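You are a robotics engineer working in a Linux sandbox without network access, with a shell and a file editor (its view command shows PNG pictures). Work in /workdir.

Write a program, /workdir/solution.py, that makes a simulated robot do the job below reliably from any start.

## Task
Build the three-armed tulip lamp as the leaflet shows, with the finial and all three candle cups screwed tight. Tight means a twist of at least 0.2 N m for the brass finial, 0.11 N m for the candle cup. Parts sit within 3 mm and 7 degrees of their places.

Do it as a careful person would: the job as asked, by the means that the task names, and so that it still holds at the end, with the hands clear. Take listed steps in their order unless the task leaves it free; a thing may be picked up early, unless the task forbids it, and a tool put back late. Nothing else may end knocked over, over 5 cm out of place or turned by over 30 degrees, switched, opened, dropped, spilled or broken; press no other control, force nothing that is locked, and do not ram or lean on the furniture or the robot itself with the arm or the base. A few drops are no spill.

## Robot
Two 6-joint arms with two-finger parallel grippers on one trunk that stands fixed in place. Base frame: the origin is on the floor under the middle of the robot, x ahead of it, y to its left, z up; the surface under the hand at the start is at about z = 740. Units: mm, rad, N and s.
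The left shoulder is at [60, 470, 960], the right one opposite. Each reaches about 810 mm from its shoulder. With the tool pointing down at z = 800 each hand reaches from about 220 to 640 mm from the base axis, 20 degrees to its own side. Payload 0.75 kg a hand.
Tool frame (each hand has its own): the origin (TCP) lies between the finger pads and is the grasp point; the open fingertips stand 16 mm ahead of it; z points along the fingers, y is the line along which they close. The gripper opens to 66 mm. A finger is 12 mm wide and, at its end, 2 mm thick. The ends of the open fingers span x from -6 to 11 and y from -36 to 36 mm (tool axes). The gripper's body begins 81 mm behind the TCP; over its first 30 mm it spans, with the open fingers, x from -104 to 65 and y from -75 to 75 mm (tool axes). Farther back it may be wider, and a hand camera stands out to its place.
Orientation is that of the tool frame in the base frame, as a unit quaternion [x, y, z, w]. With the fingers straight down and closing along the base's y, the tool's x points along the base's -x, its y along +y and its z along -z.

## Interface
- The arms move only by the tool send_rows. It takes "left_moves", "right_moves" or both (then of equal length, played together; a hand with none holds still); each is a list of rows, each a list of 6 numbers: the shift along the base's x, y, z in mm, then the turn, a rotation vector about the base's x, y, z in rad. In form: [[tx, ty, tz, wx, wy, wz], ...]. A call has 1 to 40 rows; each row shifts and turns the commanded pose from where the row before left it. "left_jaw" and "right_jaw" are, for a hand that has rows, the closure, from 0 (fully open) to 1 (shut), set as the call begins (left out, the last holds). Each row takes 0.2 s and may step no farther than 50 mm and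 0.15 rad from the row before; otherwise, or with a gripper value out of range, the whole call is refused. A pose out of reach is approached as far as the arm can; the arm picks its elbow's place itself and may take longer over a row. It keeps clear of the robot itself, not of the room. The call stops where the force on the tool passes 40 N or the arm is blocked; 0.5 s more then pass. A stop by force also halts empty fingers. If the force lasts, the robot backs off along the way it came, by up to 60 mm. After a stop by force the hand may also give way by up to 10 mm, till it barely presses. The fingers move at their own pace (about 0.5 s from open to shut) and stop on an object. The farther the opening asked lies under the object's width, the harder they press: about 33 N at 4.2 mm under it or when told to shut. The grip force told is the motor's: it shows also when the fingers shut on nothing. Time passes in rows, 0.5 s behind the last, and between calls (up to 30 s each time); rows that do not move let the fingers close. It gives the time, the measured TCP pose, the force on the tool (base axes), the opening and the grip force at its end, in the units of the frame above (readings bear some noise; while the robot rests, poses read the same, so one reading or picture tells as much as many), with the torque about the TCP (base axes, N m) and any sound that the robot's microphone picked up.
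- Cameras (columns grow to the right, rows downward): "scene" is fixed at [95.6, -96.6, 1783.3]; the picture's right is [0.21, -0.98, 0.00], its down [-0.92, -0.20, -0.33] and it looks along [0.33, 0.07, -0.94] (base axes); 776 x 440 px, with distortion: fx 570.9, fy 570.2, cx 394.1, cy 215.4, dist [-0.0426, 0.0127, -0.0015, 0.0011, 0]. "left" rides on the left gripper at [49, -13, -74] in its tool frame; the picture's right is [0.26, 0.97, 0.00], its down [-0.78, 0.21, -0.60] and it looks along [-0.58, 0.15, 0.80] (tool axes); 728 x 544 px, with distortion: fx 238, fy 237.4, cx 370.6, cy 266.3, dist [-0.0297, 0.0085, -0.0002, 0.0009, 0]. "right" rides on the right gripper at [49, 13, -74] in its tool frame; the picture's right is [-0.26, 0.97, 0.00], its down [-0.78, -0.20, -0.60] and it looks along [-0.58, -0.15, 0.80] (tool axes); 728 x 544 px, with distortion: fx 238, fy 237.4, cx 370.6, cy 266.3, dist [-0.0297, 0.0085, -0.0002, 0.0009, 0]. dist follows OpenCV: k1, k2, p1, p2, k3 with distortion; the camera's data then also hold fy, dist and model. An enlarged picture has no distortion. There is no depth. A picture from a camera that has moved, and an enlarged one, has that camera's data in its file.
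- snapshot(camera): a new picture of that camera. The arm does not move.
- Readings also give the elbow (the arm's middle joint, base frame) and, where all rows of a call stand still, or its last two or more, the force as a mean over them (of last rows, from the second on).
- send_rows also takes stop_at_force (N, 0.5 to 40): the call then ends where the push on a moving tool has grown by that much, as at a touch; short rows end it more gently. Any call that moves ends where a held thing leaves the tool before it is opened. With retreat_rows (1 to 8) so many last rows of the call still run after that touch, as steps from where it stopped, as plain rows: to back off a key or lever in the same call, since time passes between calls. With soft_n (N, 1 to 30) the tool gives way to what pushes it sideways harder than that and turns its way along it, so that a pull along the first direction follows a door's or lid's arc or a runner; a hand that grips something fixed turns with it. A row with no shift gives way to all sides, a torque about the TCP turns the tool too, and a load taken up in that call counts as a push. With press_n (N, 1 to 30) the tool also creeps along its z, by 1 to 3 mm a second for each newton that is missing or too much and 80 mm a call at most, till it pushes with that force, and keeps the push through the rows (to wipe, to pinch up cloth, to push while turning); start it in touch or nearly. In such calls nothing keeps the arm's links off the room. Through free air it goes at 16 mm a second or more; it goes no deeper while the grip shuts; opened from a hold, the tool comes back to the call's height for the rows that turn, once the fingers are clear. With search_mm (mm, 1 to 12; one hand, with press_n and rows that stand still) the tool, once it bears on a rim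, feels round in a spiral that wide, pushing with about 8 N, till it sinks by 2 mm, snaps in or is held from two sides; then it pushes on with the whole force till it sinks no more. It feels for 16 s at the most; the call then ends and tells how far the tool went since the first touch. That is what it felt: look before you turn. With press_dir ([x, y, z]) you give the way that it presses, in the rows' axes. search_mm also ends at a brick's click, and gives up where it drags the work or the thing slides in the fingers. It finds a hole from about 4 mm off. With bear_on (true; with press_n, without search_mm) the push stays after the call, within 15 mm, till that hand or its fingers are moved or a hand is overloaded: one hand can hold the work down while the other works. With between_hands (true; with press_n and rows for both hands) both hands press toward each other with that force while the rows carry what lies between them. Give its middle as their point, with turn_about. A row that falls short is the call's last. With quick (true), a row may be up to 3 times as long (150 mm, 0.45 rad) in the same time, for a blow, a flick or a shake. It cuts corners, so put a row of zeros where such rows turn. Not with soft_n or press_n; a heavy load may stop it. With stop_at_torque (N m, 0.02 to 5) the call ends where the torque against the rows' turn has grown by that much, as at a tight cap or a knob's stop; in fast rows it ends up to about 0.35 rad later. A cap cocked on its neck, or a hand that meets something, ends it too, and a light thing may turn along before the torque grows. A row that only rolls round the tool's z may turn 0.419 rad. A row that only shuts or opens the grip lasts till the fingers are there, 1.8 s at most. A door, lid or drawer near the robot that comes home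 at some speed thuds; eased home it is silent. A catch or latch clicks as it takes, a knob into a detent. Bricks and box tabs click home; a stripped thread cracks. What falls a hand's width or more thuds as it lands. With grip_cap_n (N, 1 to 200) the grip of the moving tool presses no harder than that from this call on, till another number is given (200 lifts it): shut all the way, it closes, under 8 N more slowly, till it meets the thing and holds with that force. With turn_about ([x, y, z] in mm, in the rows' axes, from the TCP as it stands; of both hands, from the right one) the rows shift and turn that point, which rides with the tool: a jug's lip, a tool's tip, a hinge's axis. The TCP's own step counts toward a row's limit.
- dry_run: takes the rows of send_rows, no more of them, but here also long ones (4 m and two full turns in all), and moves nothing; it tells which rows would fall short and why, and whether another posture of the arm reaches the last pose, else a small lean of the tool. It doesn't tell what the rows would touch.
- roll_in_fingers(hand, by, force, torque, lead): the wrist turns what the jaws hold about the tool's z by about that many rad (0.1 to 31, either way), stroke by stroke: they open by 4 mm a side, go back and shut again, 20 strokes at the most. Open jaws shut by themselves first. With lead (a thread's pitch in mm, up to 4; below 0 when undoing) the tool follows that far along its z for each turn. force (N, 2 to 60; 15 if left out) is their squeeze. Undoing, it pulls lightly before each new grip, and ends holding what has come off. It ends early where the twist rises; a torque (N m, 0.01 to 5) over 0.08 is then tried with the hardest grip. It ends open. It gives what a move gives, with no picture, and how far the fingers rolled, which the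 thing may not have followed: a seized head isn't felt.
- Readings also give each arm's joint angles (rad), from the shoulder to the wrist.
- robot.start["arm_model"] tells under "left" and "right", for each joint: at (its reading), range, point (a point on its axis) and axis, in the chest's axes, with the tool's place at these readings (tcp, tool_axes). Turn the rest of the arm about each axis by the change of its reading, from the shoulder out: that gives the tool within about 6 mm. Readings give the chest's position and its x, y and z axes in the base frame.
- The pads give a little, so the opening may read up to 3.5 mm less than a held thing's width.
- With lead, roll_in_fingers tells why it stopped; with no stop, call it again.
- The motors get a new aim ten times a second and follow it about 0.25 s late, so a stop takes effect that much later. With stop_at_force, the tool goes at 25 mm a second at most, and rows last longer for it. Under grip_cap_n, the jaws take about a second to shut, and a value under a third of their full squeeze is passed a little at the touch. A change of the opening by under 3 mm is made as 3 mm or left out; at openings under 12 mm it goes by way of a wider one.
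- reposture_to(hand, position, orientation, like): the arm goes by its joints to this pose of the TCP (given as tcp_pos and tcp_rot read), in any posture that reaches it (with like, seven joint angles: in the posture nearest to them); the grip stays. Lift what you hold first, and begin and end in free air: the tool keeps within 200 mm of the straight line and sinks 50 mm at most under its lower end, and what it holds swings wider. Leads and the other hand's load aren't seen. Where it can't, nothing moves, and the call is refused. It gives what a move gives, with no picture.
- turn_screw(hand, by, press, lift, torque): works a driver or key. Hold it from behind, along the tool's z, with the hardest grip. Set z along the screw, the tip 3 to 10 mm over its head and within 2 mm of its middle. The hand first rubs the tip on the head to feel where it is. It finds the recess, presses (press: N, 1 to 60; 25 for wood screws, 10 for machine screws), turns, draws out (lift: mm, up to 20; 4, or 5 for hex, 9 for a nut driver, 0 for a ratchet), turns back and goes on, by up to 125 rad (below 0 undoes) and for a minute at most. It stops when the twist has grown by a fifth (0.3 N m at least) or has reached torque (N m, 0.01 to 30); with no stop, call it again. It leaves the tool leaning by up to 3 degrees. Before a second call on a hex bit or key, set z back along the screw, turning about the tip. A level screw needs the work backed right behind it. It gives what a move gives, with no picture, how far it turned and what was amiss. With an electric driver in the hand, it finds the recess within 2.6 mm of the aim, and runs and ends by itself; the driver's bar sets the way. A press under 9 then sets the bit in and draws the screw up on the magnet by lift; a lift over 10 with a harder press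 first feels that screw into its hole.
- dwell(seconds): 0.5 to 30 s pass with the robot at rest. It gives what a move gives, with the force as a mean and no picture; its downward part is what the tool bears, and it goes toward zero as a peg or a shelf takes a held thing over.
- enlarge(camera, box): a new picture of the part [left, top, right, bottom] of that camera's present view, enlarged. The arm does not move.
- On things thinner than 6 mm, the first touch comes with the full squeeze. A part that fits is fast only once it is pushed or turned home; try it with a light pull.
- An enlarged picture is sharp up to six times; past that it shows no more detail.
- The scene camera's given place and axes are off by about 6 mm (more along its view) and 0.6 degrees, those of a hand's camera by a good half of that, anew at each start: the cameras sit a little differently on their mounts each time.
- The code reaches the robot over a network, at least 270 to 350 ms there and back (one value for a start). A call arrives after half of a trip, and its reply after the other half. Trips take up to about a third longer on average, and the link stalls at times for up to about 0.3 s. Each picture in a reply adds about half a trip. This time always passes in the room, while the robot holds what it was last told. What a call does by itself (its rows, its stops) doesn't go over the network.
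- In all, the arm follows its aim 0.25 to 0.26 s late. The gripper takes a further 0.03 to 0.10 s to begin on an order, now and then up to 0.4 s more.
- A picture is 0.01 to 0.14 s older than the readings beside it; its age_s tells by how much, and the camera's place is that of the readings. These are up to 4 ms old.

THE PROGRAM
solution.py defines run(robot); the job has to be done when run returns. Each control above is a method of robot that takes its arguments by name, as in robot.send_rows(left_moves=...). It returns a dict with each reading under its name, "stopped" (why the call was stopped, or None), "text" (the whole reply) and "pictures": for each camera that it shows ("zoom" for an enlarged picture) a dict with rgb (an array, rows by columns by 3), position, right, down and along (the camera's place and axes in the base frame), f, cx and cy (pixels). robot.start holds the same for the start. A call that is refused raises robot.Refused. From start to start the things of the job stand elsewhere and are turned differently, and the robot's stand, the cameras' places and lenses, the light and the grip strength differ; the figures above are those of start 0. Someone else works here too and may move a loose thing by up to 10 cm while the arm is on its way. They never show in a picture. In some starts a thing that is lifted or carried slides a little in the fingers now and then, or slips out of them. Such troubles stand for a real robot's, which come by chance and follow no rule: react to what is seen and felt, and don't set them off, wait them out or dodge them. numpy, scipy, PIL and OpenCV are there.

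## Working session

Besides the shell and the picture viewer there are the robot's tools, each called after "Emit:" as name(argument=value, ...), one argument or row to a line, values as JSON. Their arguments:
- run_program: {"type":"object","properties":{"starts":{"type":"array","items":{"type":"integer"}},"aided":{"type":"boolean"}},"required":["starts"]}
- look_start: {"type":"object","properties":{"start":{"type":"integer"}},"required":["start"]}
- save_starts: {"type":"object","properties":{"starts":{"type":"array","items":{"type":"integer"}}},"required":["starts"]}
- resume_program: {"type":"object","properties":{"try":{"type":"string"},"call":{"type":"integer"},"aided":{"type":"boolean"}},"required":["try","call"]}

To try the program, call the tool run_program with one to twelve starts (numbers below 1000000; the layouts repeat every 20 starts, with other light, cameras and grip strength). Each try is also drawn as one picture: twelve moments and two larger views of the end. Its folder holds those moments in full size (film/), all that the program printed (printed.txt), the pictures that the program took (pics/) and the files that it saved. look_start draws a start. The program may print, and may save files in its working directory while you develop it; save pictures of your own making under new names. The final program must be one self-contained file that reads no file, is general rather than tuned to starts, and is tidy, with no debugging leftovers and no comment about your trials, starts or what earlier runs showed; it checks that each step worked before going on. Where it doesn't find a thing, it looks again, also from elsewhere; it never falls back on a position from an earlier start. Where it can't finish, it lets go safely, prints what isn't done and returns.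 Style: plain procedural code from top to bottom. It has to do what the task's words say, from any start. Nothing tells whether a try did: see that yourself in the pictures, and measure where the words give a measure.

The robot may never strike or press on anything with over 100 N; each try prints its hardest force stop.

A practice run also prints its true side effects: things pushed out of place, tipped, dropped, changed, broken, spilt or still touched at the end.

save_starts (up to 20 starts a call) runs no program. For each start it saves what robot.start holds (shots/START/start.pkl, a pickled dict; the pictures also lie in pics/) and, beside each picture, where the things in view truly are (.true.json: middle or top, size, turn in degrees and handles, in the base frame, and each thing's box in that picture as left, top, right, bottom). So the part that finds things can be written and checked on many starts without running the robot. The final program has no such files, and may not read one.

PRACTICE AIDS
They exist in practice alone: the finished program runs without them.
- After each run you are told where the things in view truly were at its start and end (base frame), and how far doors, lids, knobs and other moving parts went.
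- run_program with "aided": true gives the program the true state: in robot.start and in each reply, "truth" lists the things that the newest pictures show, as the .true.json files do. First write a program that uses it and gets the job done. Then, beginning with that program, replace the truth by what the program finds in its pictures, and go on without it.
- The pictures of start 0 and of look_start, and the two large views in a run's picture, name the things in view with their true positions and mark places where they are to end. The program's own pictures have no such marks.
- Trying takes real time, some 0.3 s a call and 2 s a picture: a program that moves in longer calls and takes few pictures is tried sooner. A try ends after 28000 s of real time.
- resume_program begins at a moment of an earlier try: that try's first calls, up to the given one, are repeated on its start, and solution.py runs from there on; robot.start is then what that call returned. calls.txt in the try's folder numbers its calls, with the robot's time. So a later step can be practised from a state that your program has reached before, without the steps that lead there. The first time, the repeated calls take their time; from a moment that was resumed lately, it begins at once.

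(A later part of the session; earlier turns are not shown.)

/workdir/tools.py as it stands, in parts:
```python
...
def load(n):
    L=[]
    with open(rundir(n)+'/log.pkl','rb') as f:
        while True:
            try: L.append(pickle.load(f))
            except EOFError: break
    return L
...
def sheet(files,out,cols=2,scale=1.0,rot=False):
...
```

Emit:
run_program(
  starts=[60,61,62,63,64,65,66,67,68,69],
)

```text
start 60: the program ran to its end; ended at 1673 s after 494 calls; force stops 0; side effects: laleh hub is still touched; picture: runs/043_start60/film.png
truly, at the start (base frame, mm): lamp foot middle [390.0, -103.0, 806.0], turned -58.0 degrees; turquoise bead middle [220.0, -253.0, 754.0], turned -97.0 degrees; lamp hub middle [286.0, -383.0, 756.0], turned -64.0 degrees; lamp arm middle [260.0, 165.0, 782.0], turned -90.0 degrees; drip pan middle [450.0, 63.0, 746.0], turned -98.0 degrees; short candle middle [530.0, 240.0, 780.0], turned -90.0 degrees; tulip shade middle [609.0, -256.0, 790.0], turned -112.0 degrees; lamp arm middle [315.0, 165.0, 782.0], turned -90.0 degrees; drip pan middle [434.0, 165.0, 746.0], turned -91.0 degrees; short candle middle [530.0, 180.0, 780.0], turned -90.0 degrees; tulip shade middle [484.0, -261.0, 790.0], turned -59.0 degrees; lamp arm middle [370.0, 165.0, 782.0], turned -90.0 degrees; drip pan middle [437.0, 309.0, 746.0], turned -114.0 degrees; short candle middle [530.0, 120.0, 780.0], turned -90.0 degrees; tulip shade middle [496.0, -455.0, 790.0], turned -88.0 degrees; brass finial middle [266.0, -463.0, 764.0], turned -77.0 degrees
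truly, at the end (base frame, mm): lamp foot middle [270.0, -36.0, 806.0], turned -48.0 degrees; turquoise bead middle [271.0, -36.0, 814.0], turned 139.0 degrees; lamp hub middle [196.0, 101.0, 760.0], turned 142.0 degrees; lamp arm middle [260.0, 165.0, 782.0], turned -90.0 degrees; drip pan middle [450.0, 63.0, 746.0], turned -98.0 degrees; short candle middle [530.0, 240.0, 780.0], turned -90.0 degrees; tulip shade middle [609.0, -256.0, 790.0], turned -112.0 degrees; lamp arm middle [315.0, 165.0, 782.0], turned -90.0 degrees; drip pan middle [434.0, 165.0, 746.0], turned -91.0 degrees; tulip shade middle [484.0, -261.0, 790.0], turned -59.0 degrees; lamp arm middle [370.0, 165.0, 782.0], turned -90.0 degrees; drip pan middle [437.0, 309.0, 746.0], turned -114.0 degrees; tulip shade middle [496.0, -455.0, 790.0], turned -88.0 degrees; brass finial middle [266.0, -463.0, 764.0], turned -77.0 degrees; candle cup middle [388.0, -287.0, 759.0], turned -121.0 degrees; candle cup middle [504.0, -363.0, 759.0], turned -64.0 degrees
the hub has slipped out of the fingers; looking again
the hub is no longer where it was; looking again
the hub is not seen in its place; looking again
no hub is found; looking again
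no hub is found; looking again
no hub is found; looking again
there is no way to take the hub; looking again
Not done: hub, finial, arm, arm, arm, pan, pan, pan, cup, cup, cup, candle, candle, candle, shade, shade, shade

start 61: the program ran to its end; ended at 3008 s after 1416 calls; force stops 0; side effects: none; picture: runs/043_start61/film.png
truly, at the start (base frame, mm): lamp foot middle [412.0, -101.0, 806.0], turned -109.0 degrees; turquoise bead middle [232.0, -290.0, 754.0], turned -123.0 degrees; lamp hub middle [266.0, -444.0, 756.0], turned -103.0 degrees; lamp arm middle [260.0, 115.0, 782.0], turned -90.0 degrees; drip pan middle [550.0, 7.0, 746.0], turned -88.0 degrees; short candle middle [530.0, 190.0, 780.0], turned -90.0 degrees; tulip shade middle [395.0, -268.0, 790.0], turned -59.0 degrees; lamp arm middle [315.0, 115.0, 782.0], turned -90.0 degrees; drip pan middle [469.0, 116.0, 746.0], turned -64.0 degrees; short candle middle [530.0, 130.0, 780.0], turned -90.0 degrees; tulip shade middle [639.0, -406.0, 790.0], turned -52.0 degrees; lamp arm middle [370.0, 115.0, 782.0], turned -90.0 degrees; drip pan middle [433.0, 253.0, 746.0], turned -118.0 degrees; short candle middle [530.0, 70.0, 780.0], turned -90.0 degrees; tulip shade middle [475.0, -534.0, 790.0], turned -79.0 degrees; brass finial middle [306.0, -558.0, 764.0], turned -114.0 degrees
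truly, at the end (base frame, mm): lamp foot middle [260.0, -23.0, 806.0], turned -102.0 degrees; turquoise bead middle [260.0, -22.0, 814.0], turned 127.0 degrees; lamp hub middle [266.0, -22.0, 844.0], turned -82.0 degrees; lamp arm middle [238.0, -78.0, 854.0], turned -112.0 degrees; drip pan middle [354.0, -9.0, 874.0], turned -11.0 degrees; short candle middle [200.0, 53.0, 922.0], turned -84.0 degrees; tulip shade middle [356.0, -8.0, 937.0], turned -68.0 degrees; lamp arm middle [319.0, -14.0, 854.0], turned 8.0 degrees; drip pan middle [225.0, -111.0, 874.0], turned -147.0 degrees; short candle middle [356.0, -8.0, 922.0], turned -98.0 degrees; tulip shade middle [200.0, 54.0, 937.0], turned 13.0 degrees; lamp arm middle [223.0, 24.0, 854.0], turned 128.0 degrees; drip pan middle [201.0, 53.0, 874.0], turned -111.0 degrees; short candle middle [225.0, -113.0, 922.0], turned -176.0 degrees; tulip shade middle [225.0, -112.0, 937.0], turned -12.0 degrees; brass finial middle [260.0, -23.0, 884.0], turned 95.0 degrees
The finial takes a twist of 0.34 N m.
the pan is no longer where it was; looking again
The cup takes a twist of 0.20 N m.
The cup takes a twist of 0.21 N m.
The cup takes a twist of 0.21 N m.
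The lamp is built.

start 62: the program ran to its end; ended at 3365 s after 1630 calls; force stops 1, the hardest at 40 N; side effects: none; picture: runs/043_start62/film.png
truly, at the start (base frame, mm): lamp foot middle [405.0, -134.0, 806.0], turned -118.0 degrees; turquoise bead middle [230.0, -205.0, 754.0], turned -97.0 degrees; lamp hub middle [309.0, -391.0, 756.0], turned -101.0 degrees; lamp arm middle [260.0, 165.0, 782.0], turned -90.0 degrees; drip pan middle [364.0, 25.0, 746.0], turned -56.0 degrees; short candle middle [530.0, 240.0, 780.0], turned -90.0 degrees; tulip shade middle [552.0, -152.0, 790.0], turned -81.0 degrees; lamp arm middle [315.0, 165.0, 782.0], turned -90.0 degrees; drip pan middle [439.0, 166.0, 746.0], turned -97.0 degrees; short candle middle [530.0, 180.0, 780.0], turned -90.0 degrees; tulip shade middle [584.0, -309.0, 790.0], turned -71.0 degrees; lamp arm middle [370.0, 165.0, 782.0], turned -90.0 degrees; drip pan middle [361.0, 293.0, 746.0], turned -73.0 degrees; short candle middle [530.0, 120.0, 780.0], turned -90.0 degrees; tulip shade middle [463.0, -369.0, 790.0], turned -96.0 degrees; brass finial middle [284.0, -497.0, 764.0], turned -59.0 degrees
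truly, at the end (base frame, mm): lamp foot middle [266.0, -36.0, 806.0], turned -112.0 degrees; turquoise bead middle [266.0, -35.0, 814.0], turned 134.0 degrees; lamp hub middle [264.0, -41.0, 844.0], turned 156.0 degrees; lamp arm middle [242.0, -90.0, 854.0], turned -114.0 degrees; drip pan middle [210.0, 41.0, 874.0], turned 73.0 degrees; short candle middle [210.0, 42.0, 922.0], turned -84.0 degrees; tulip shade middle [362.0, -25.0, 937.0], turned -60.0 degrees; lamp arm middle [325.0, -29.0, 854.0], turned 6.0 degrees; drip pan middle [227.0, -123.0, 874.0], turned -168.0 degrees; short candle middle [363.0, -26.0, 922.0], turned -85.0 degrees; tulip shade middle [228.0, -124.0, 937.0], turned -19.0 degrees; lamp arm middle [232.0, 12.0, 854.0], turned 126.0 degrees; drip pan middle [361.0, -25.0, 874.0], turned 161.0 degrees; short candle middle [228.0, -124.0, 922.0], turned -160.0 degrees; tulip shade middle [210.0, 42.0, 937.0], turned -14.0 degrees; brass finial middle [266.0, -36.0, 884.0], turned 105.0 degrees
The finial takes a twist of 0.32 N m.
the pan is not seen in its place; looking again
The cup takes a twist of 0.22 N m.
The cup takes a twist of 0.20 N m.
The cup takes a twist of 0.20 N m.
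The lamp is built.

start 63: the program ran to its end; ended at 3620 s after 1748 calls; force stops 0; side effects: none; picture: runs/043_start63/film.png
truly, at the start (base frame, mm): lamp foot middle [381.0, -58.0, 806.0], turned -75.0 degrees; turquoise bead middle [233.0, -209.0, 754.0], turned -115.0 degrees; lamp hub middle [260.0, -403.0, 756.0], turned -77.0 degrees; lamp arm middle [210.0, 165.0, 782.0], turned -90.0 degrees; drip pan middle [413.0, 111.0, 746.0], turned -85.0 degrees; short candle middle [480.0, 240.0, 780.0], turned -90.0 degrees; tulip shade middle [524.0, -257.0, 790.0], turned -114.0 degrees; lamp arm middle [265.0, 165.0, 782.0], turned -90.0 degrees; drip pan middle [414.0, 196.0, 746.0], turned -97.0 degrees; short candle middle [480.0, 180.0, 780.0], turned -90.0 degrees; tulip shade middle [557.0, -366.0, 790.0], turned -60.0 degrees; lamp arm middle [320.0, 165.0, 782.0], turned -90.0 degrees; drip pan middle [356.0, 311.0, 746.0], turned -97.0 degrees; short candle middle [480.0, 120.0, 780.0], turned -90.0 degrees; tulip shade middle [441.0, -461.0, 790.0], turned -90.0 degrees; brass finial middle [211.0, -473.0, 764.0], turned -98.0 degrees
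truly, at the end (base frame, mm): lamp foot middle [266.0, -31.0, 806.0], turned -89.0 degrees; turquoise bead middle [267.0, -31.0, 814.0], turned 177.0 degrees; lamp hub middle [272.0, -30.0, 844.0], turned -83.0 degrees; lamp arm middle [231.0, 17.0, 854.0], turned 127.0 degrees; drip pan middle [229.0, -119.0, 874.0], turned -169.0 degrees; short candle middle [208.0, 47.0, 922.0], turned 16.0 degrees; tulip shade middle [363.0, -18.0, 937.0], turned -79.0 degrees; lamp arm middle [243.0, -85.0, 854.0], turned -113.0 degrees; drip pan middle [361.0, -18.0, 874.0], turned -136.0 degrees; short candle middle [362.0, -19.0, 922.0], turned -145.0 degrees; tulip shade middle [208.0, 48.0, 937.0], turned -8.0 degrees; lamp arm middle [325.0, -23.0, 854.0], turned 7.0 degrees; drip pan middle [210.0, 46.0, 874.0], turned 165.0 degrees; short candle middle [228.0, -119.0, 922.0], turned -170.0 degrees; tulip shade middle [228.0, -120.0, 937.0], turned -39.0 degrees; brass finial middle [266.0, -31.0, 884.0], turned 14.0 degrees
the finial is no longer where it was; looking again
the finial cannot be taken as planned; looking again
the finial has slipped out of the fingers; looking again
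The finial takes a twist of 0.33 N m.
The cup takes a twist of 0.21 N m.
The cup takes a twist of 0.20 N m.
The cup takes a twist of 0.22 N m.
The lamp is built.

start 64: the program ran to its end; ended at 3132 s after 1516 calls; force stops 0; side effects: none; picture: runs/043_start64/film.png
truly, at the start (base frame, mm): lamp foot middle [393.0, -78.0, 806.0], turned -67.0 degrees; turquoise bead middle [235.0, -187.0, 754.0], turned -51.0 degrees; lamp hub middle [288.0, -400.0, 756.0], turned -88.0 degrees; lamp arm middle [260.0, 165.0, 782.0], turned -90.0 degrees; drip pan middle [329.0, 63.0, 746.0], turned -119.0 degrees; short candle middle [530.0, 240.0, 780.0], turned -90.0 degrees; tulip shade middle [538.0, -231.0, 790.0], turned -101.0 degrees; lamp arm middle [315.0, 165.0, 782.0], turned -90.0 degrees; drip pan middle [448.0, 87.0, 746.0], turned -116.0 degrees; short candle middle [530.0, 180.0, 780.0], turned -90.0 degrees; tulip shade middle [493.0, -323.0, 790.0], turned -95.0 degrees; lamp arm middle [370.0, 165.0, 782.0], turned -90.0 degrees; drip pan middle [344.0, 304.0, 746.0], turned -81.0 degrees; short candle middle [530.0, 120.0, 780.0], turned -90.0 degrees; tulip shade middle [627.0, -404.0, 790.0], turned -105.0 degrees; brass finial middle [260.0, -513.0, 764.0], turned -82.0 degrees
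truly, at the end (base frame, mm): lamp foot middle [270.0, -37.0, 806.0], turned -86.0 degrees; turquoise bead middle [270.0, -37.0, 814.0], turned -161.0 degrees; lamp hub middle [275.0, -36.0, 844.0], turned -81.0 degrees; lamp arm middle [249.0, -93.0, 854.0], turned -110.0 degrees; drip pan middle [210.0, 37.0, 874.0], turned 85.0 degrees; short candle middle [208.0, 37.0, 922.0], turned -124.0 degrees; tulip shade middle [366.0, -21.0, 937.0], turned -76.0 degrees; lamp arm middle [328.0, -27.0, 854.0], turned 9.0 degrees; drip pan middle [237.0, -126.0, 874.0], turned -168.0 degrees; short candle middle [365.0, -21.0, 922.0], turned -139.0 degrees; tulip shade middle [236.0, -127.0, 937.0], turned 61.0 degrees; lamp arm middle [232.0, 9.0, 854.0], turned 129.0 degrees; drip pan middle [364.0, -21.0, 874.0], turned 83.0 degrees; short candle middle [236.0, -128.0, 922.0], turned -155.0 degrees; tulip shade middle [208.0, 38.0, 937.0], turned -35.0 degrees; brass finial middle [270.0, -37.0, 884.0], turned 161.0 degrees
The finial takes a twist of 0.29 N m.
The cup takes a twist of 0.21 N m.
The cup takes a twist of 0.20 N m.
The cup takes a twist of 0.22 N m.
the shade is no longer where it was; looking again
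The lamp is built.

start 65: the program ran to its end; ended at 2794 s after 1311 calls; force stops 0; side effects: none; picture: runs/043_start65/film.png
truly, at the start (base frame, mm): lamp foot middle [450.0, -155.0, 806.0], turned -101.0 degrees; turquoise bead middle [239.0, -290.0, 754.0], turned -66.0 degrees; lamp hub middle [285.0, -448.0, 756.0], turned -98.0 degrees; lamp arm middle [260.0, 115.0, 782.0], turned -90.0 degrees; drip pan middle [465.0, 16.0, 746.0], turned -115.0 degrees; short candle middle [530.0, 190.0, 780.0], turned -90.0 degrees; tulip shade middle [544.0, -288.0, 790.0], turned -85.0 degrees; lamp arm middle [315.0, 115.0, 782.0], turned -90.0 degrees; drip pan middle [467.0, 140.0, 746.0], turned -103.0 degrees; short candle middle [530.0, 130.0, 780.0], turned -90.0 degrees; tulip shade middle [468.0, -379.0, 790.0], turned -103.0 degrees; lamp arm middle [370.0, 115.0, 782.0], turned -90.0 degrees; drip pan middle [473.0, 259.0, 746.0], turned -92.0 degrees; short candle middle [530.0, 70.0, 780.0], turned -90.0 degrees; tulip shade middle [595.0, -418.0, 790.0], turned -105.0 degrees; brass finial middle [361.0, -584.0, 764.0], turned -63.0 degrees
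truly, at the end (base frame, mm): lamp foot middle [272.0, -38.0, 806.0], turned -95.0 degrees; turquoise bead middle [272.0, -38.0, 814.0], turned -113.0 degrees; lamp hub middle [277.0, -37.0, 844.0], turned -79.0 degrees; lamp arm middle [253.0, -94.0, 854.0], turned -109.0 degrees; drip pan middle [241.0, -128.0, 874.0], turned -134.0 degrees; short candle middle [208.0, 35.0, 922.0], turned -109.0 degrees; tulip shade middle [366.0, -18.0, 937.0], turned -44.0 degrees; lamp arm middle [330.0, -26.0, 854.0], turned 11.0 degrees; drip pan middle [365.0, -20.0, 874.0], turned -136.0 degrees; short candle middle [366.0, -19.0, 922.0], turned -93.0 degrees; tulip shade middle [208.0, 36.0, 937.0], turned -39.0 degrees; lamp arm middle [233.0, 7.0, 854.0], turned 131.0 degrees; drip pan middle [209.0, 34.0, 874.0], turned -65.0 degrees; short candle middle [241.0, -129.0, 922.0], turned -156.0 degrees; tulip shade middle [241.0, -129.0, 937.0], turned -64.0 degrees; brass finial middle [272.0, -38.0, 884.0], turned 154.0 degrees
The finial takes a twist of 0.34 N m.
The cup takes a twist of 0.20 N m.
The cup takes a twist of 0.20 N m.
The cup takes a twist of 0.21 N m.
The lamp is built.

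start 66: the program ran to its end; ended at 2894 s after 1395 calls; force stops 0; side effects: none; picture: runs/043_start66/film.png
truly, at the start (base frame, mm): lamp foot middle [405.0, -175.0, 806.0], turned -92.0 degrees; turquoise bead middle [272.0, -323.0, 754.0], turned -71.0 degrees; lamp hub middle [265.0, -487.0, 756.0], turned -107.0 degrees; lamp arm middle [210.0, 65.0, 782.0], turned -90.0 degrees; drip pan middle [366.0, -47.0, 746.0], turned -107.0 degrees; short candle middle [480.0, 140.0, 780.0], turned -90.0 degrees; tulip shade middle [520.0, -369.0, 790.0], turned -85.0 degrees; lamp arm middle [265.0, 65.0, 782.0], turned -90.0 degrees; drip pan middle [392.0, 77.0, 746.0], turned -96.0 degrees; short candle middle [480.0, 80.0, 780.0], turned -90.0 degrees; tulip shade middle [432.0, -442.0, 790.0], turned -103.0 degrees; lamp arm middle [320.0, 65.0, 782.0], turned -90.0 degrees; drip pan middle [325.0, 176.0, 746.0], turned -98.0 degrees; short candle middle [480.0, 20.0, 780.0], turned -90.0 degrees; tulip shade middle [578.0, -550.0, 790.0], turned -69.0 degrees; brass finial middle [260.0, -569.0, 764.0], turned -60.0 degrees
truly, at the end (base frame, mm): lamp foot middle [272.0, -75.0, 806.0], turned -84.0 degrees; turquoise bead middle [272.0, -75.0, 814.0], turned 7.0 degrees; lamp hub middle [277.0, -78.0, 844.0], turned -121.0 degrees; lamp arm middle [274.0, -16.0, 854.0], turned 89.0 degrees; drip pan middle [274.0, 20.0, 874.0], turned -139.0 degrees; short candle middle [274.0, 21.0, 922.0], turned -118.0 degrees; tulip shade middle [274.0, 21.0, 937.0], turned -28.0 degrees; lamp arm middle [220.0, -104.0, 854.0], turned -151.0 degrees; drip pan middle [354.0, -125.0, 874.0], turned -169.0 degrees; short candle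 middle [187.0, -121.0, 922.0], turned -109.0 degrees; tulip shade middle [355.0, -126.0, 937.0], turned -46.0 degrees; lamp arm middle [323.0, -106.0, 854.0], turned -31.0 degrees; drip pan middle [187.0, -121.0, 874.0], turned -57.0 degrees; short candle middle [355.0, -125.0, 922.0], turned -153.0 degrees; tulip shade middle [186.0, -121.0, 937.0], turned 24.0 degrees; brass finial middle [272.0, -75.0, 884.0], turned 117.0 degrees
The finial takes a twist of 0.33 N m.
The cup takes a twist of 0.21 N m.
The cup takes a twist of 0.24 N m.
The cup takes a twist of 0.21 N m.
The lamp is built.

start 67: the program ran to its end; ended at 2900 s after 1397 calls; force stops 0; side effects: none; picture: runs/043_start67/film.png
truly, at the start (base frame, mm): lamp foot middle [397.0, -104.0, 806.0], turned -119.0 degrees; turquoise bead middle [270.0, -321.0, 754.0], turned -111.0 degrees; lamp hub middle [260.0, -422.0, 756.0], turned -72.0 degrees; lamp arm middle [260.0, 115.0, 782.0], turned -90.0 degrees; drip pan middle [432.0, 47.0, 746.0], turned -105.0 degrees; short candle middle [530.0, 190.0, 780.0], turned -90.0 degrees; tulip shade middle [490.0, -296.0, 790.0], turned -126.0 degrees; lamp arm middle [315.0, 115.0, 782.0], turned -90.0 degrees; drip pan middle [452.0, 126.0, 746.0], turned -86.0 degrees; short candle middle [530.0, 130.0, 780.0], turned -90.0 degrees; tulip shade middle [486.0, -402.0, 790.0], turned -112.0 degrees; lamp arm middle [370.0, 115.0, 782.0], turned -90.0 degrees; drip pan middle [348.0, 242.0, 746.0], turned -59.0 degrees; short candle middle [530.0, 70.0, 780.0], turned -90.0 degrees; tulip shade middle [612.0, -487.0, 790.0], turned -98.0 degrees; brass finial middle [337.0, -476.0, 764.0], turned -99.0 degrees
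truly, at the end (base frame, mm): lamp foot middle [263.0, -32.0, 806.0], turned -115.0 degrees; turquoise bead middle [263.0, -32.0, 814.0], turned -9.0 degrees; lamp hub middle [269.0, -31.0, 844.0], turned -84.0 degrees; lamp arm middle [239.0, -86.0, 854.0], turned -114.0 degrees; drip pan middle [224.0, -119.0, 874.0], turned -105.0 degrees; short candle middle [206.0, 46.0, 922.0], turned -113.0 degrees; tulip shade middle [359.0, -22.0, 937.0], turned 46.0 degrees; lamp arm middle [322.0, -26.0, 854.0], turned 6.0 degrees; drip pan middle [358.0, -21.0, 874.0], turned -122.0 degrees; short candle middle [359.0, -22.0, 922.0], turned -98.0 degrees; tulip shade middle [206.0, 47.0, 937.0], turned -46.0 degrees; lamp arm middle [228.0, 16.0, 854.0], turned 126.0 degrees; drip pan middle [207.0, 46.0, 874.0], turned -53.0 degrees; short candle middle [224.0, -120.0, 922.0], turned -161.0 degrees; tulip shade middle [223.0, -120.0, 937.0], turned -33.0 degrees; brass finial middle [263.0, -32.0, 884.0], turned 96.0 degrees
The finial takes a twist of 0.32 N m.
The cup takes a twist of 0.23 N m.
The cup takes a twist of 0.21 N m.
The cup takes a twist of 0.21 N m.
The lamp is built.

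start 68: the program ran to its end; ended at 2781 s after 1326 calls; force stops 0; side effects: none; picture: runs/043_start68/film.png
truly, at the start (base frame, mm): lamp foot middle [396.0, -91.0, 806.0], turned -89.0 degrees; turquoise bead middle [228.0, -167.0, 754.0], turned -64.0 degrees; lamp hub middle [251.0, -383.0, 756.0], turned -75.0 degrees; lamp arm middle [210.0, 165.0, 782.0], turned -90.0 degrees; drip pan middle [532.0, -15.0, 746.0], turned -91.0 degrees; short candle middle [480.0, 240.0, 780.0], turned -90.0 degrees; tulip shade middle [561.0, -222.0, 790.0], turned -82.0 degrees; lamp arm middle [265.0, 165.0, 782.0], turned -90.0 degrees; drip pan middle [400.0, 203.0, 746.0], turned -85.0 degrees; short candle middle [480.0, 180.0, 780.0], turned -90.0 degrees; tulip shade middle [511.0, -376.0, 790.0], turned -122.0 degrees; lamp arm middle [320.0, 165.0, 782.0], turned -90.0 degrees; drip pan middle [410.0, 299.0, 746.0], turned -72.0 degrees; short candle middle [480.0, 120.0, 780.0], turned -90.0 degrees; tulip shade middle [460.0, -480.0, 790.0], turned -72.0 degrees; brass finial middle [324.0, -541.0, 764.0], turned -61.0 degrees
truly, at the end (base frame, mm): lamp foot middle [263.0, -32.0, 806.0], turned -94.0 degrees; turquoise bead middle [263.0, -32.0, 814.0], turned -126.0 degrees; lamp hub middle [269.0, -31.0, 844.0], turned -81.0 degrees; lamp arm middle [226.0, 14.0, 854.0], turned 129.0 degrees; drip pan middle [230.0, -122.0, 874.0], turned -128.0 degrees; short candle middle [203.0, 43.0, 922.0], turned -125.0 degrees; tulip shade middle [359.0, -16.0, 937.0], turned -58.0 degrees; lamp arm middle [242.0, -87.0, 854.0], turned -111.0 degrees; drip pan middle [357.0, -17.0, 874.0], turned -119.0 degrees; short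 candle middle [359.0, -17.0, 922.0], turned -155.0 degrees; tulip shade middle [202.0, 43.0, 937.0], turned -51.0 degrees; lamp arm middle [322.0, -23.0, 854.0], turned 9.0 degrees; drip pan middle [204.0, 43.0, 874.0], turned -138.0 degrees; short candle middle [229.0, -122.0, 922.0], turned -156.0 degrees; tulip shade middle [229.0, -122.0, 937.0], turned 39.0 degrees; brass finial middle [263.0, -32.0, 884.0], turned -177.0 degrees
The finial takes a twist of 0.34 N m.
The cup takes a twist of 0.20 N m.
The cup takes a twist of 0.20 N m.
The cup takes a twist of 0.27 N m.
The lamp is built.

start 69: the program ran to its end; ended at 1921 s after 870 calls; force stops 0; side effects: none; picture: runs/043_start69/film.png
truly, at the start (base frame, mm): lamp foot middle [417.0, -79.0, 806.0], turned -87.0 degrees; turquoise bead middle [261.0, -274.0, 754.0], turned -58.0 degrees; lamp hub middle [227.0, -383.0, 756.0], turned -124.0 degrees; lamp arm middle [210.0, 165.0, 782.0], turned -90.0 degrees; drip pan middle [269.0, 45.0, 746.0], turned -113.0 degrees; short candle middle [480.0, 240.0, 780.0], turned -90.0 degrees; tulip shade middle [526.0, -273.0, 790.0], turned -118.0 degrees; lamp arm middle [265.0, 165.0, 782.0], turned -90.0 degrees; drip pan middle [420.0, 163.0, 746.0], turned -92.0 degrees; short candle middle [480.0, 180.0, 780.0], turned -90.0 degrees; tulip shade middle [423.0, -320.0, 790.0], turned -108.0 degrees; lamp arm middle [320.0, 165.0, 782.0], turned -90.0 degrees; drip pan middle [292.0, 314.0, 746.0], turned -84.0 degrees; short candle middle [480.0, 120.0, 780.0], turned -90.0 degrees; tulip shade middle [414.0, -496.0, 790.0], turned -97.0 degrees; brass finial middle [281.0, -461.0, 764.0], turned -105.0 degrees
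truly, at the end (base frame, mm): lamp foot middle [268.0, -36.0, 806.0], turned -97.0 degrees; turquoise bead middle [268.0, -37.0, 814.0], turned 59.0 degrees; lamp hub middle [271.0, -32.0, 844.0], turned -34.0 degrees; lamp arm middle [300.0, 13.0, 854.0], turned 56.0 degrees; drip pan middle [309.0, -123.0, 874.0], turned 108.0 degrees; short candle middle [480.0, 240.0, 780.0], turned -90.0 degrees; tulip shade middle [526.0, -273.0, 790.0], turned -118.0 degrees; lamp arm middle [293.0, -90.0, 854.0], turned -64.0 degrees; drip pan middle [172.0, -30.0, 874.0], turned -143.0 degrees; short candle middle [480.0, 180.0, 780.0], turned -90.0 degrees; tulip shade middle [423.0, -320.0, 790.0], turned -108.0 degrees; lamp arm middle [208.0, -32.0, 854.0], turned 176.0 degrees; drip pan middle [321.0, 42.0, 874.0], turned -133.0 degrees; short candle middle [480.0, 120.0, 780.0], turned -90.0 degrees; tulip shade middle [414.0, -496.0, 790.0], turned -97.0 degrees; brass finial middle [268.0, -36.0, 884.0], turned 142.0 degrees
the pan has slipped out of the fingers; looking again
the pan is no longer where it was; looking again
The finial takes a twist of 0.35 N m.
the right hand can't reach [321.  42. 939.]; looking again
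the right hand can't reach [320.  43. 939.]; looking again
the right hand can't reach [320.  43. 939.]; looking again
the right hand can't reach [320.  43. 939.]; looking again
the right hand can't reach [320.  43. 939.]; looking again
the right hand can't reach [320.  43. 939.]; looking again
the right hand can't reach [319.  43. 939.]; looking again
Not done: cup, cup, cup, candle, candle, candle, shade, shade, shade
```

```bash
cd /workdir; ls runs/043_start60; ls runs/043_start60/pics | wc -l; ls runs/043_start60/film; cat runs/043_start60/printed.txt; sed -n 1,5p runs/043_start60/calls.txt; wc -l runs/043_start60/calls.txt; cat tools.py | head -60
```

```text
calls.txt
film
film.png
pics
printed.txt
solution.py
426
00_0s.png
01_43s.png
02_104s.png
03_159s.png
04_252s.png
05_362s.png
06_577s.png
07_807s.png
08_1015s.png
09_1201s.png
10_1482s.png
11_1673s.png
the hub has slipped out of the fingers; looking again
the hub is no longer where it was; looking again
the hub is not seen in its place; looking again
no hub is found; looking again
no hub is found; looking again
no hub is found; looking again
there is no way to take the hub; looking again
Not done: hub, finial, arm, arm, arm, pan, pan, pan, cup, cup, cup, candle, candle, candle, shade, shade, shade
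1 4.8 s send_rows
2 10.6 s send_rows
3 11.0 s snapshot
4 15.5 s send_rows
5 15.9 s snapshot
494 runs/043_start60/calls.txt
import pickle,glob,numpy as np,cv2,json,os
from scipy.spatial.transform import Rotation as Rot
np.set_printoptions(suppress=True,linewidth=220,precision=3)
def rundir(n):
    return glob.glob('/workdir/runs/%03d_*'%n)[0]
def load(n):
    L=[]
    with open(rundir(n)+'/log.pkl','rb') as f:
        while True:
            try: L.append(pickle.load(f))
            except EOFError: break
    return L
def fk(m,q):
    R=np.eye(3);p=np.zeros(3)
    for i in range(7):
        a=np.array(m['axis'][i]);
        if not a.any(): continue
        a=a/np.linalg.norm(a)
        Ri=Rot.from_rotvec(a*(q[i]-m['at'][i])).as_matrix(); c=np.array(m['point'][i])
        p=p+R@(c-Ri@c); R=R@Ri
    return R@np.array(m['tcp'])+p+[0,0,960], R@np.array(m['tool_axes']).T
J6=[0,1,3,4,5,6]
class Kin:
    def __init__(s,m):
        s.at=np.array(m['at'])[J6]; s.pt=np.array(m['point'])[J6]+[0,0,960]; a=np.array(m['axis'])[J6]; s.ax=a/np.linalg.norm(a,axis=1)[:,None]
        s.tcp=np.array(m['tcp'])+[0,0,960]; s.R0=Rot.from_matrix(np.array(m['tool_axes']).T).as_matrix()
    def fk(s,q):
        R=np.eye(3);p=np.zeros(3);A=[];C=[]
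        for i in range(6):
            A.append(R@s.ax[i]);C.append(R@s.pt[i]+p)
            Ri=cv2.Rodrigues(s.ax[i]*(q[i]-s.at[i]))[0]
            p=p+R@(s.pt[i]-Ri@s.pt[i]);R=R@Ri
        P=R@s.tcp+p;A=np.array(A);C=np.array(C)
        return P,R@s.R0,np.vstack([np.cross(A,P-C).T,A.T])
    def ik(s,P,R,q):
        q=np.array(q,float)
        for it in range(30):
            p,r,J=s.fk(q)
            e=np.r_[P-p,Rot.from_matrix(R@r.T).as_rotvec()]
            dq=np.linalg.solve(J,e); q+=dq*min(1,0.3/max(1e-9,abs(dq).max()))
            if abs(dq).max()<1e-7: break
        return q
def plot(series,fn,w=1300,h=150):
    """series: list of panels; each panel a list of (x,y) or y arrays"""
    cols=[(200,0,0),(0,0,220),(0,150,0),(0,140,200),(160,0,160),(90,90,90)]
    out=[]
    for pn in series:
        im=np.full((h,w,3),255,np.uint8)
        pn=[(np.arange(len(s)),np.asarray(s,float)) if not isinstance(s,tuple) else (np.asarray(s[0],float),np.asarray(s[1],float)) for s in pn]
        xs=np.concatenate([s[0] for s in pn]);ys=np.concatenate([s[1] for s in pn])
        x0,x1,y0,y1=np.nanmin(xs),np.nanmax(xs),np.nanmin(ys),np.nanmax(ys)+1e-9
        X=lambda x:(60+(x-x0)/(x1-x0+1e-9)*(w-70)).astype(int);Y=lambda y:(h-12-(y-y0)/(y1-y0)*(h-24)).astype(int)
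        for v in np.linspace(y0,y1,5):
            yy=int(Y(np.array(v)));cv2.line(im,(60,yy),(w,yy),(220,220,220));cv2.putText(im,'%.3g'%v,(0,yy+4),0,0.4,(0,0,0))
        for v in np.linspace(x0,x1,11):
            xx=int(X(np.array(v)));cv2.line(im,(xx,0),(xx,h),(220,220,220));cv2.putText(im,'%.4g'%v,(xx-10,h-1),0,0.35,(0,0,0))
        for s,c in zip(pn,cols):
            ok=np.isfinite(s[1]);pts=np.c_[X(s[0][ok]),Y(s[1][ok])].astype(np.int32)
            cv2.polylines(im,[pts],False,c,1)
            for p in pts: cv2.circle(im,tuple(map(int,p)),1,c,-1)
```

View /workdir/runs/043_start60/film.png

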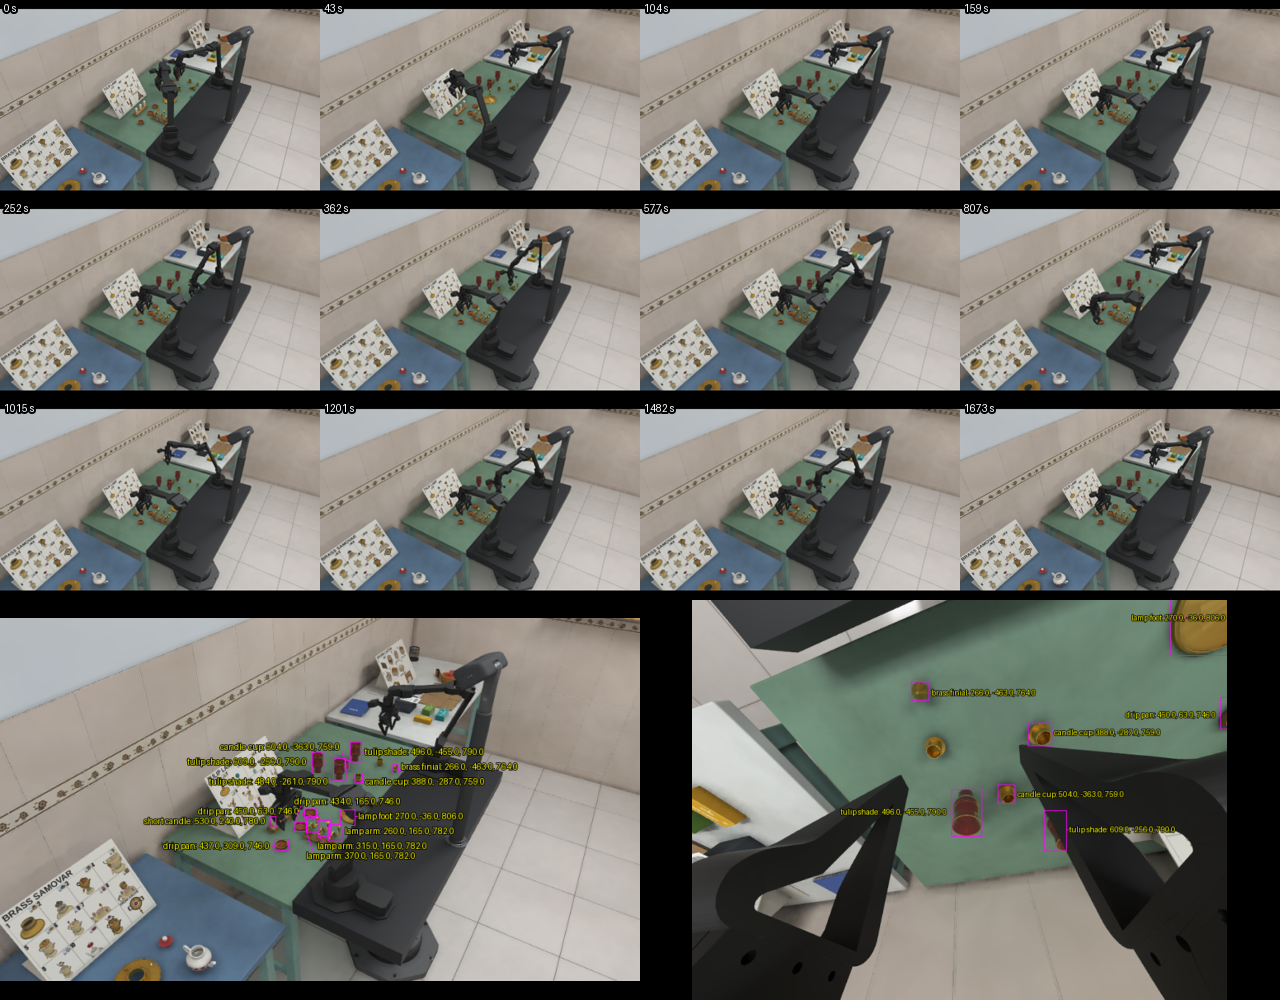

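View /workdir/runs/043_start69/film.png

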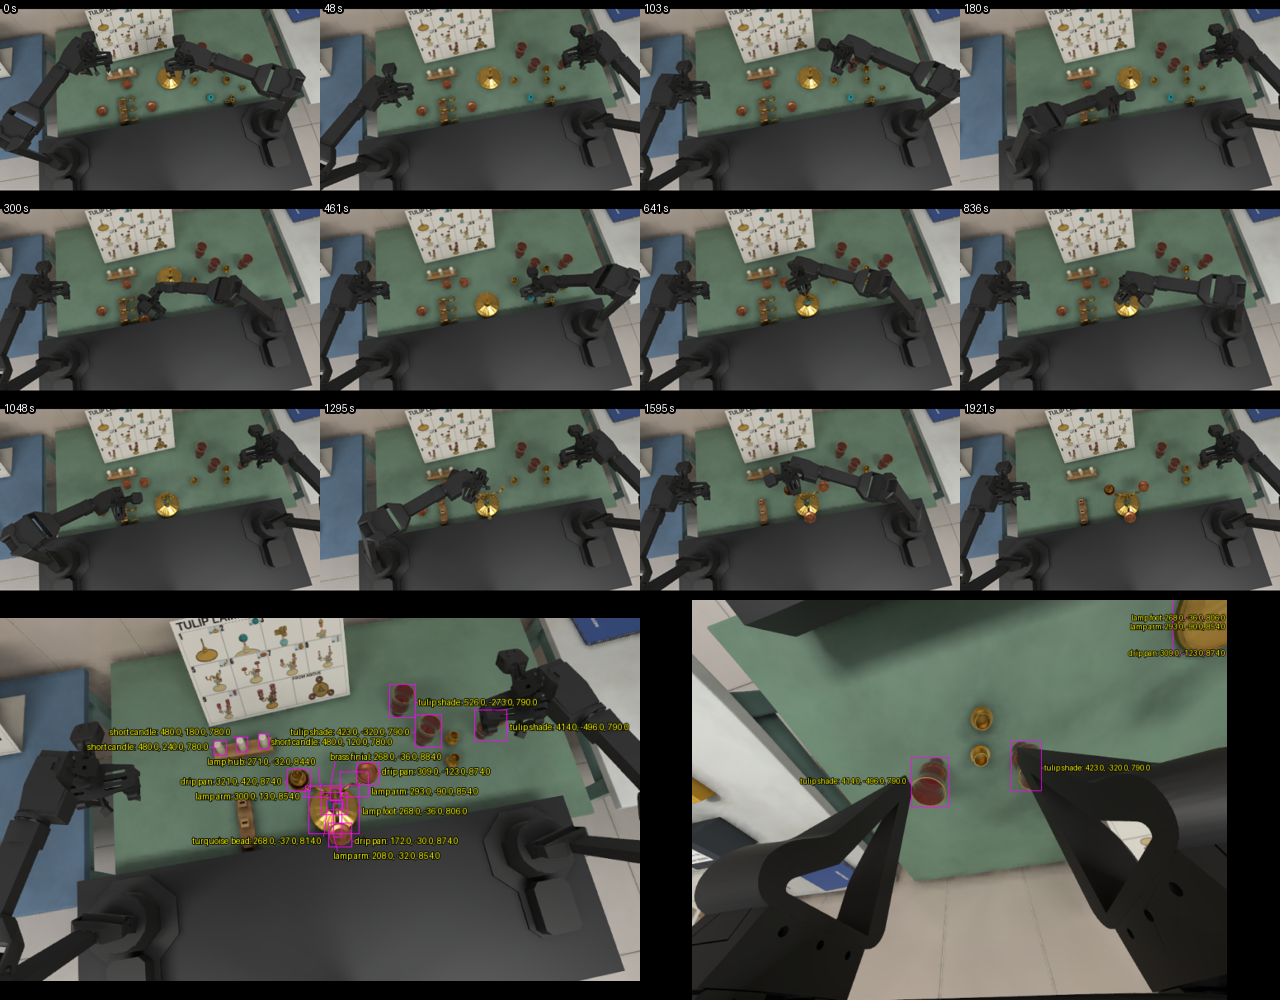

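```bash
cd /workdir && sed -n 60,120p tools.py; ls runs/043_start69/pics | grep png | tr '\n' ' ' | sed 's/\.png//g' | cut -c1-3500; echo; grep -nE "snapshot|enlarge" runs/043_start69/calls.txt | awk '{printf "%s:%s ", NR, $2}' | cut -c1-2500; cat runs/043_start69/pics/$(ls runs/043_start69/pics | grep json | sed -n 100p) | head -c 900
```

```text
            for p in pts: cv2.circle(im,tuple(map(int,p)),1,c,-1)
        out.append(im)
    cv2.imwrite(fn,np.vstack(out))
def sheet(files,out,cols=2,scale=1.0,rot=False):
    ims=[cv2.imread(f) if isinstance(f,str) else f for f in files]
    if rot: ims=[np.ascontiguousarray(i[::-1,::-1]) for i in ims]
    if scale!=1: ims=[cv2.resize(i,None,fx=scale,fy=scale,interpolation=cv2.INTER_AREA if scale<1 else cv2.INTER_CUBIC) for i in ims]
    h=max(i.shape[0] for i in ims);w=max(i.shape[1] for i in ims)
    rows=(len(ims)+cols-1)//cols
    S=np.zeros((rows*h,cols*w,3),np.uint8)
    for k,(i,f) in enumerate(zip(ims,files)):
        i=i.copy()
        if isinstance(f,str): cv2.putText(i,os.path.basename(f)[:-4],(3,14),0,0.5,(0,255,255),1)
        S[k//cols*h:k//cols*h+i.shape[0],k%cols*w:k%cols*w+i.shape[1]]=i
    cv2.imwrite(out,S)
def pics(n,pat='*'): return sorted(glob.glob(rundir(n)+'/pics/'+pat+'.png'))
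def rundir(n):
    if isinstance(n,str): return '/workdir/runs/'+n
    if isinstance(n,tuple): return glob.glob('/workdir/runs/%03d_*start%d'%n)[0]
    return sorted(glob.glob('/workdir/runs/%03d_*'%n))[0]
000_left 000_right 000_scene 005_left 007_left 009_left 010_zoom 011_zoom 012_zoom 014_zoom 015_zoom 016_zoom 017_zoom 019_zoom 020_zoom 022_zoom 025_left 026_zoom 027_zoom 031_left 032_zoom 034_zoom 035_zoom 036_zoom 037_zoom 038_zoom 039_zoom 041_zoom 042_zoom 045_left 048_left 051_left 055_right 058_right 059_right 060_zoom 061_zoom 062_zoom 064_zoom 065_zoom 066_zoom 069_right 070_zoom 071_zoom 072_zoom 073_zoom 076_right 078_zoom 080_right 083_right 093_left 094_zoom 105_zoom 114_left 115_zoom 126_left 127_zoom 131_left 132_zoom 155_right 156_zoom 172_zoom 176_zoom 184_zoom 200_zoom 206_right 207_zoom 218_zoom 223_zoom 230_zoom 237_right 238_zoom 254_zoom 259_zoom 262_zoom 263_zoom 286_zoom 293_zoom 294_right 305_right 306_zoom 317_zoom 321_zoom 325_zoom 326_zoom 347_zoom 353_zoom 354_right 360_right 361_zoom 376_zoom 380_zoom 385_zoom 386_zoom 399_zoom 404_zoom 415_zoom 427_zoom 439_zoom 450_zoom 462_zoom 472_zoom 483_zoom 493_zoom 521_zoom 522_right 525_right 533_left 534_zoom 545_zoom 549_zoom 552_zoom 553_zoom 564_zoom 570_zoom 571_left 576_left 577_zoom 588_zoom 592_zoom 596_zoom 597_zoom 608_zoom 615_zoom 616_left 630_left 631_zoom 643_zoom 647_zoom 651_zoom 652_zoom 663_zoom 669_zoom 670_left 676_left 677_zoom 687_zoom 691_zoom 693_zoom 694_zoom 704_zoom 711_zoom 712_left 716_left 717_zoom 727_zoom 731_zoom 735_zoom 736_zoom 747_zoom 754_zoom 755_left 759_left 760_zoom 770_zoom 774_zoom 776_zoom 777_zoom 788_zoom 794_zoom 795_left 801_right 802_zoom 813_zoom 817_zoom 819_zoom 820_zoom 830_zoom 837_right 840_right 842_zoom 846_zoom 848_zoom 853_right 856_right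 859_zoom 863_zoom 865_zoom 870_right 873_right 875_zoom 879_zoom 881_zoom 887_right 890_right 892_zoom 895_zoom 897_zoom 902_right 905_right 907_zoom 911_zoom 913_zoom 918_right 922_right 924_zoom 928_zoom 930_zoom 

1:10.9 2:15.8 3:16.4 4:17.9 5:20.3 6:22.2 7:24.4 8:25.9 9:26.9 10:27.7 11:32.5 12:33.5 13:34.4 14:39.4 15:40.6 16:48.0 17:54.8 18:61.1 19:62.0 20:62.9 21:63.8 22:64.7 23:65.5 24:66.4 25:67.3 26:68.3 27:73.0 28:81.4 29:87.1 30:98.7 31:103.2 32:103.9 33:105.4 34:107.2 35:108.6 36:110.9 37:111.9 38:113.0 39:118.4 40:119.8 41:121.3 42:123.7 43:124.7 44:131.6 45:133.8 46:138.3 47:147.3 48:171.3 49:172.4 50:187.5 51:200.4 52:205.2 53:231.6 54:232.2 55:253.1 56:256.0 57:293.6 58:294.8 59:320.6 60:326.7 61:353.7 62:382.0 63:392.0 64:393.1 65:411.9 66:423.9 67:435.2 68:451.1 69:452.5 70:479.6 71:486.1 72:496.2 73:497.2 74:542.1 75:551.5 76:552.8 77:570.5 78:571.3 79:589.6 80:596.8 81:608.8 82:610.0 83:652.4 84:661.8 85:663.4 86:677.8 87:678.8 88:706.6 89:713.2 90:730.7 91:731.6 92:755.8 93:762.5 94:785.9 95:811.1 96:836.1 97:862.6 98:888.4 99:912.6 100:946.1 101:971.3 102:1016.3 103:1018.9 104:1027.5 105:1047.8 106:1049.2 107:1067.3 108:1073.1 109:1084.5 110:1085.4 111:1107.2 112:1117.7 113:1118.8 114:1132.9 115:1134.6 116:1152.9 117:1158.7 118:1167.2 119:1168.1 120:1191.4 121:1201.5 122:1202.6 123:1219.4 124:1220.2 125:1237.2 126:1243.3 127:1256.7 128:1257.6 129:1280.5 130:1289.6 131:1292.0 132:1307.3 133:1308.1 134:1323.8 135:1330.1 136:1338.2 137:1338.9 138:1359.1 139:1367.4 140:1368.6 141:1381.2 142:1382.1 143:1398.3 144:1404.5 145:1417.9 146:1418.7 147:1441.5 148:1449.9 149:1451.2 150:1463.4 151:1464.5 152:1480.6 153:1487.0 154:1497.0 155:1497.8 156:1518.9 157:1527.4 158:1528.6 159:1550.5 160:1551.3 161:1569.0 162:1575.5 163:1584.7 164:1585.6 165:1604.1 166:1614.1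 167:1621.2 168:1632.3 169:1646.2 170:1655.7 171:1663.7 172:1672.5 173:1681.0 174:1697.2 175:1708.9 176:1716.7 177:1725.4 178:1734.1 179:1750.5 180:1761.8 181:1770.0 182:1778.7 183:1787.9 184:1796.0 185:1804.2 186:1812.1 187:1820.8 188:1829.7 189:1844.7 190:1854.6 191:1862.6 192:1871.2 193:1879.7 194:1895.0 195:1904.8 
{"position": [312.8, -15.8, 981.5], "right": [0.3852, -0.9212, -0.0558], "down": [-0.7269, -0.34, 0.5967], "along": [-0.5686, -0.1893, -0.8005], "f": 750.8, "cx": 363.3, "cy": 483.0, "age_s": 0.022}
```

```bash
cd /workdir && python3 - <<'E'
from tools import *
d='runs/043_start69/pics/'
n='325_zoom 326_zoom 347_zoom 353_zoom 385_zoom 386_zoom 399_zoom 404_zoom 427_zoom 450_zoom 462_zoom 472_zoom 483_zoom 493_zoom 521_zoom 525_right'.split()
sheet([d+x+'.png' for x in n],'v/a.png',4,0.5,True)
for x in n:
    j=json.load(open(d+x+'.json')); r=j['right']; print(x,j['position'],round(np.degrees(np.arctan2(r[1],r[0]))))
E
```

```text
325_zoom [281.4, -44.2, 995.0] 90
326_zoom [281.5, -44.0, 995.1] 90
347_zoom [277.2, -22.0, 929.8] 90
353_zoom [277.5, -21.7, 984.7] 90
385_zoom [297.1, -42.2, 998.5] -91
386_zoom [297.2, -42.1, 998.7] -91
399_zoom [317.9, -38.6, 972.6] -91
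404_zoom [312.9, -18.9, 985.0] -68
427_zoom [312.9, -17.4, 983.7] -67
450_zoom [312.8, -15.8, 981.5] -67
462_zoom [312.8, -17.6, 979.7] -68
472_zoom [313.5, -57.0, 977.1] -113
483_zoom [312.8, -56.9, 977.8] -113
493_zoom [281.8, -84.4, 988.2] -165
521_zoom [268.1, -86.7, 1014.0] -178
525_right [198.1, -60.4, 956.3] 105
```

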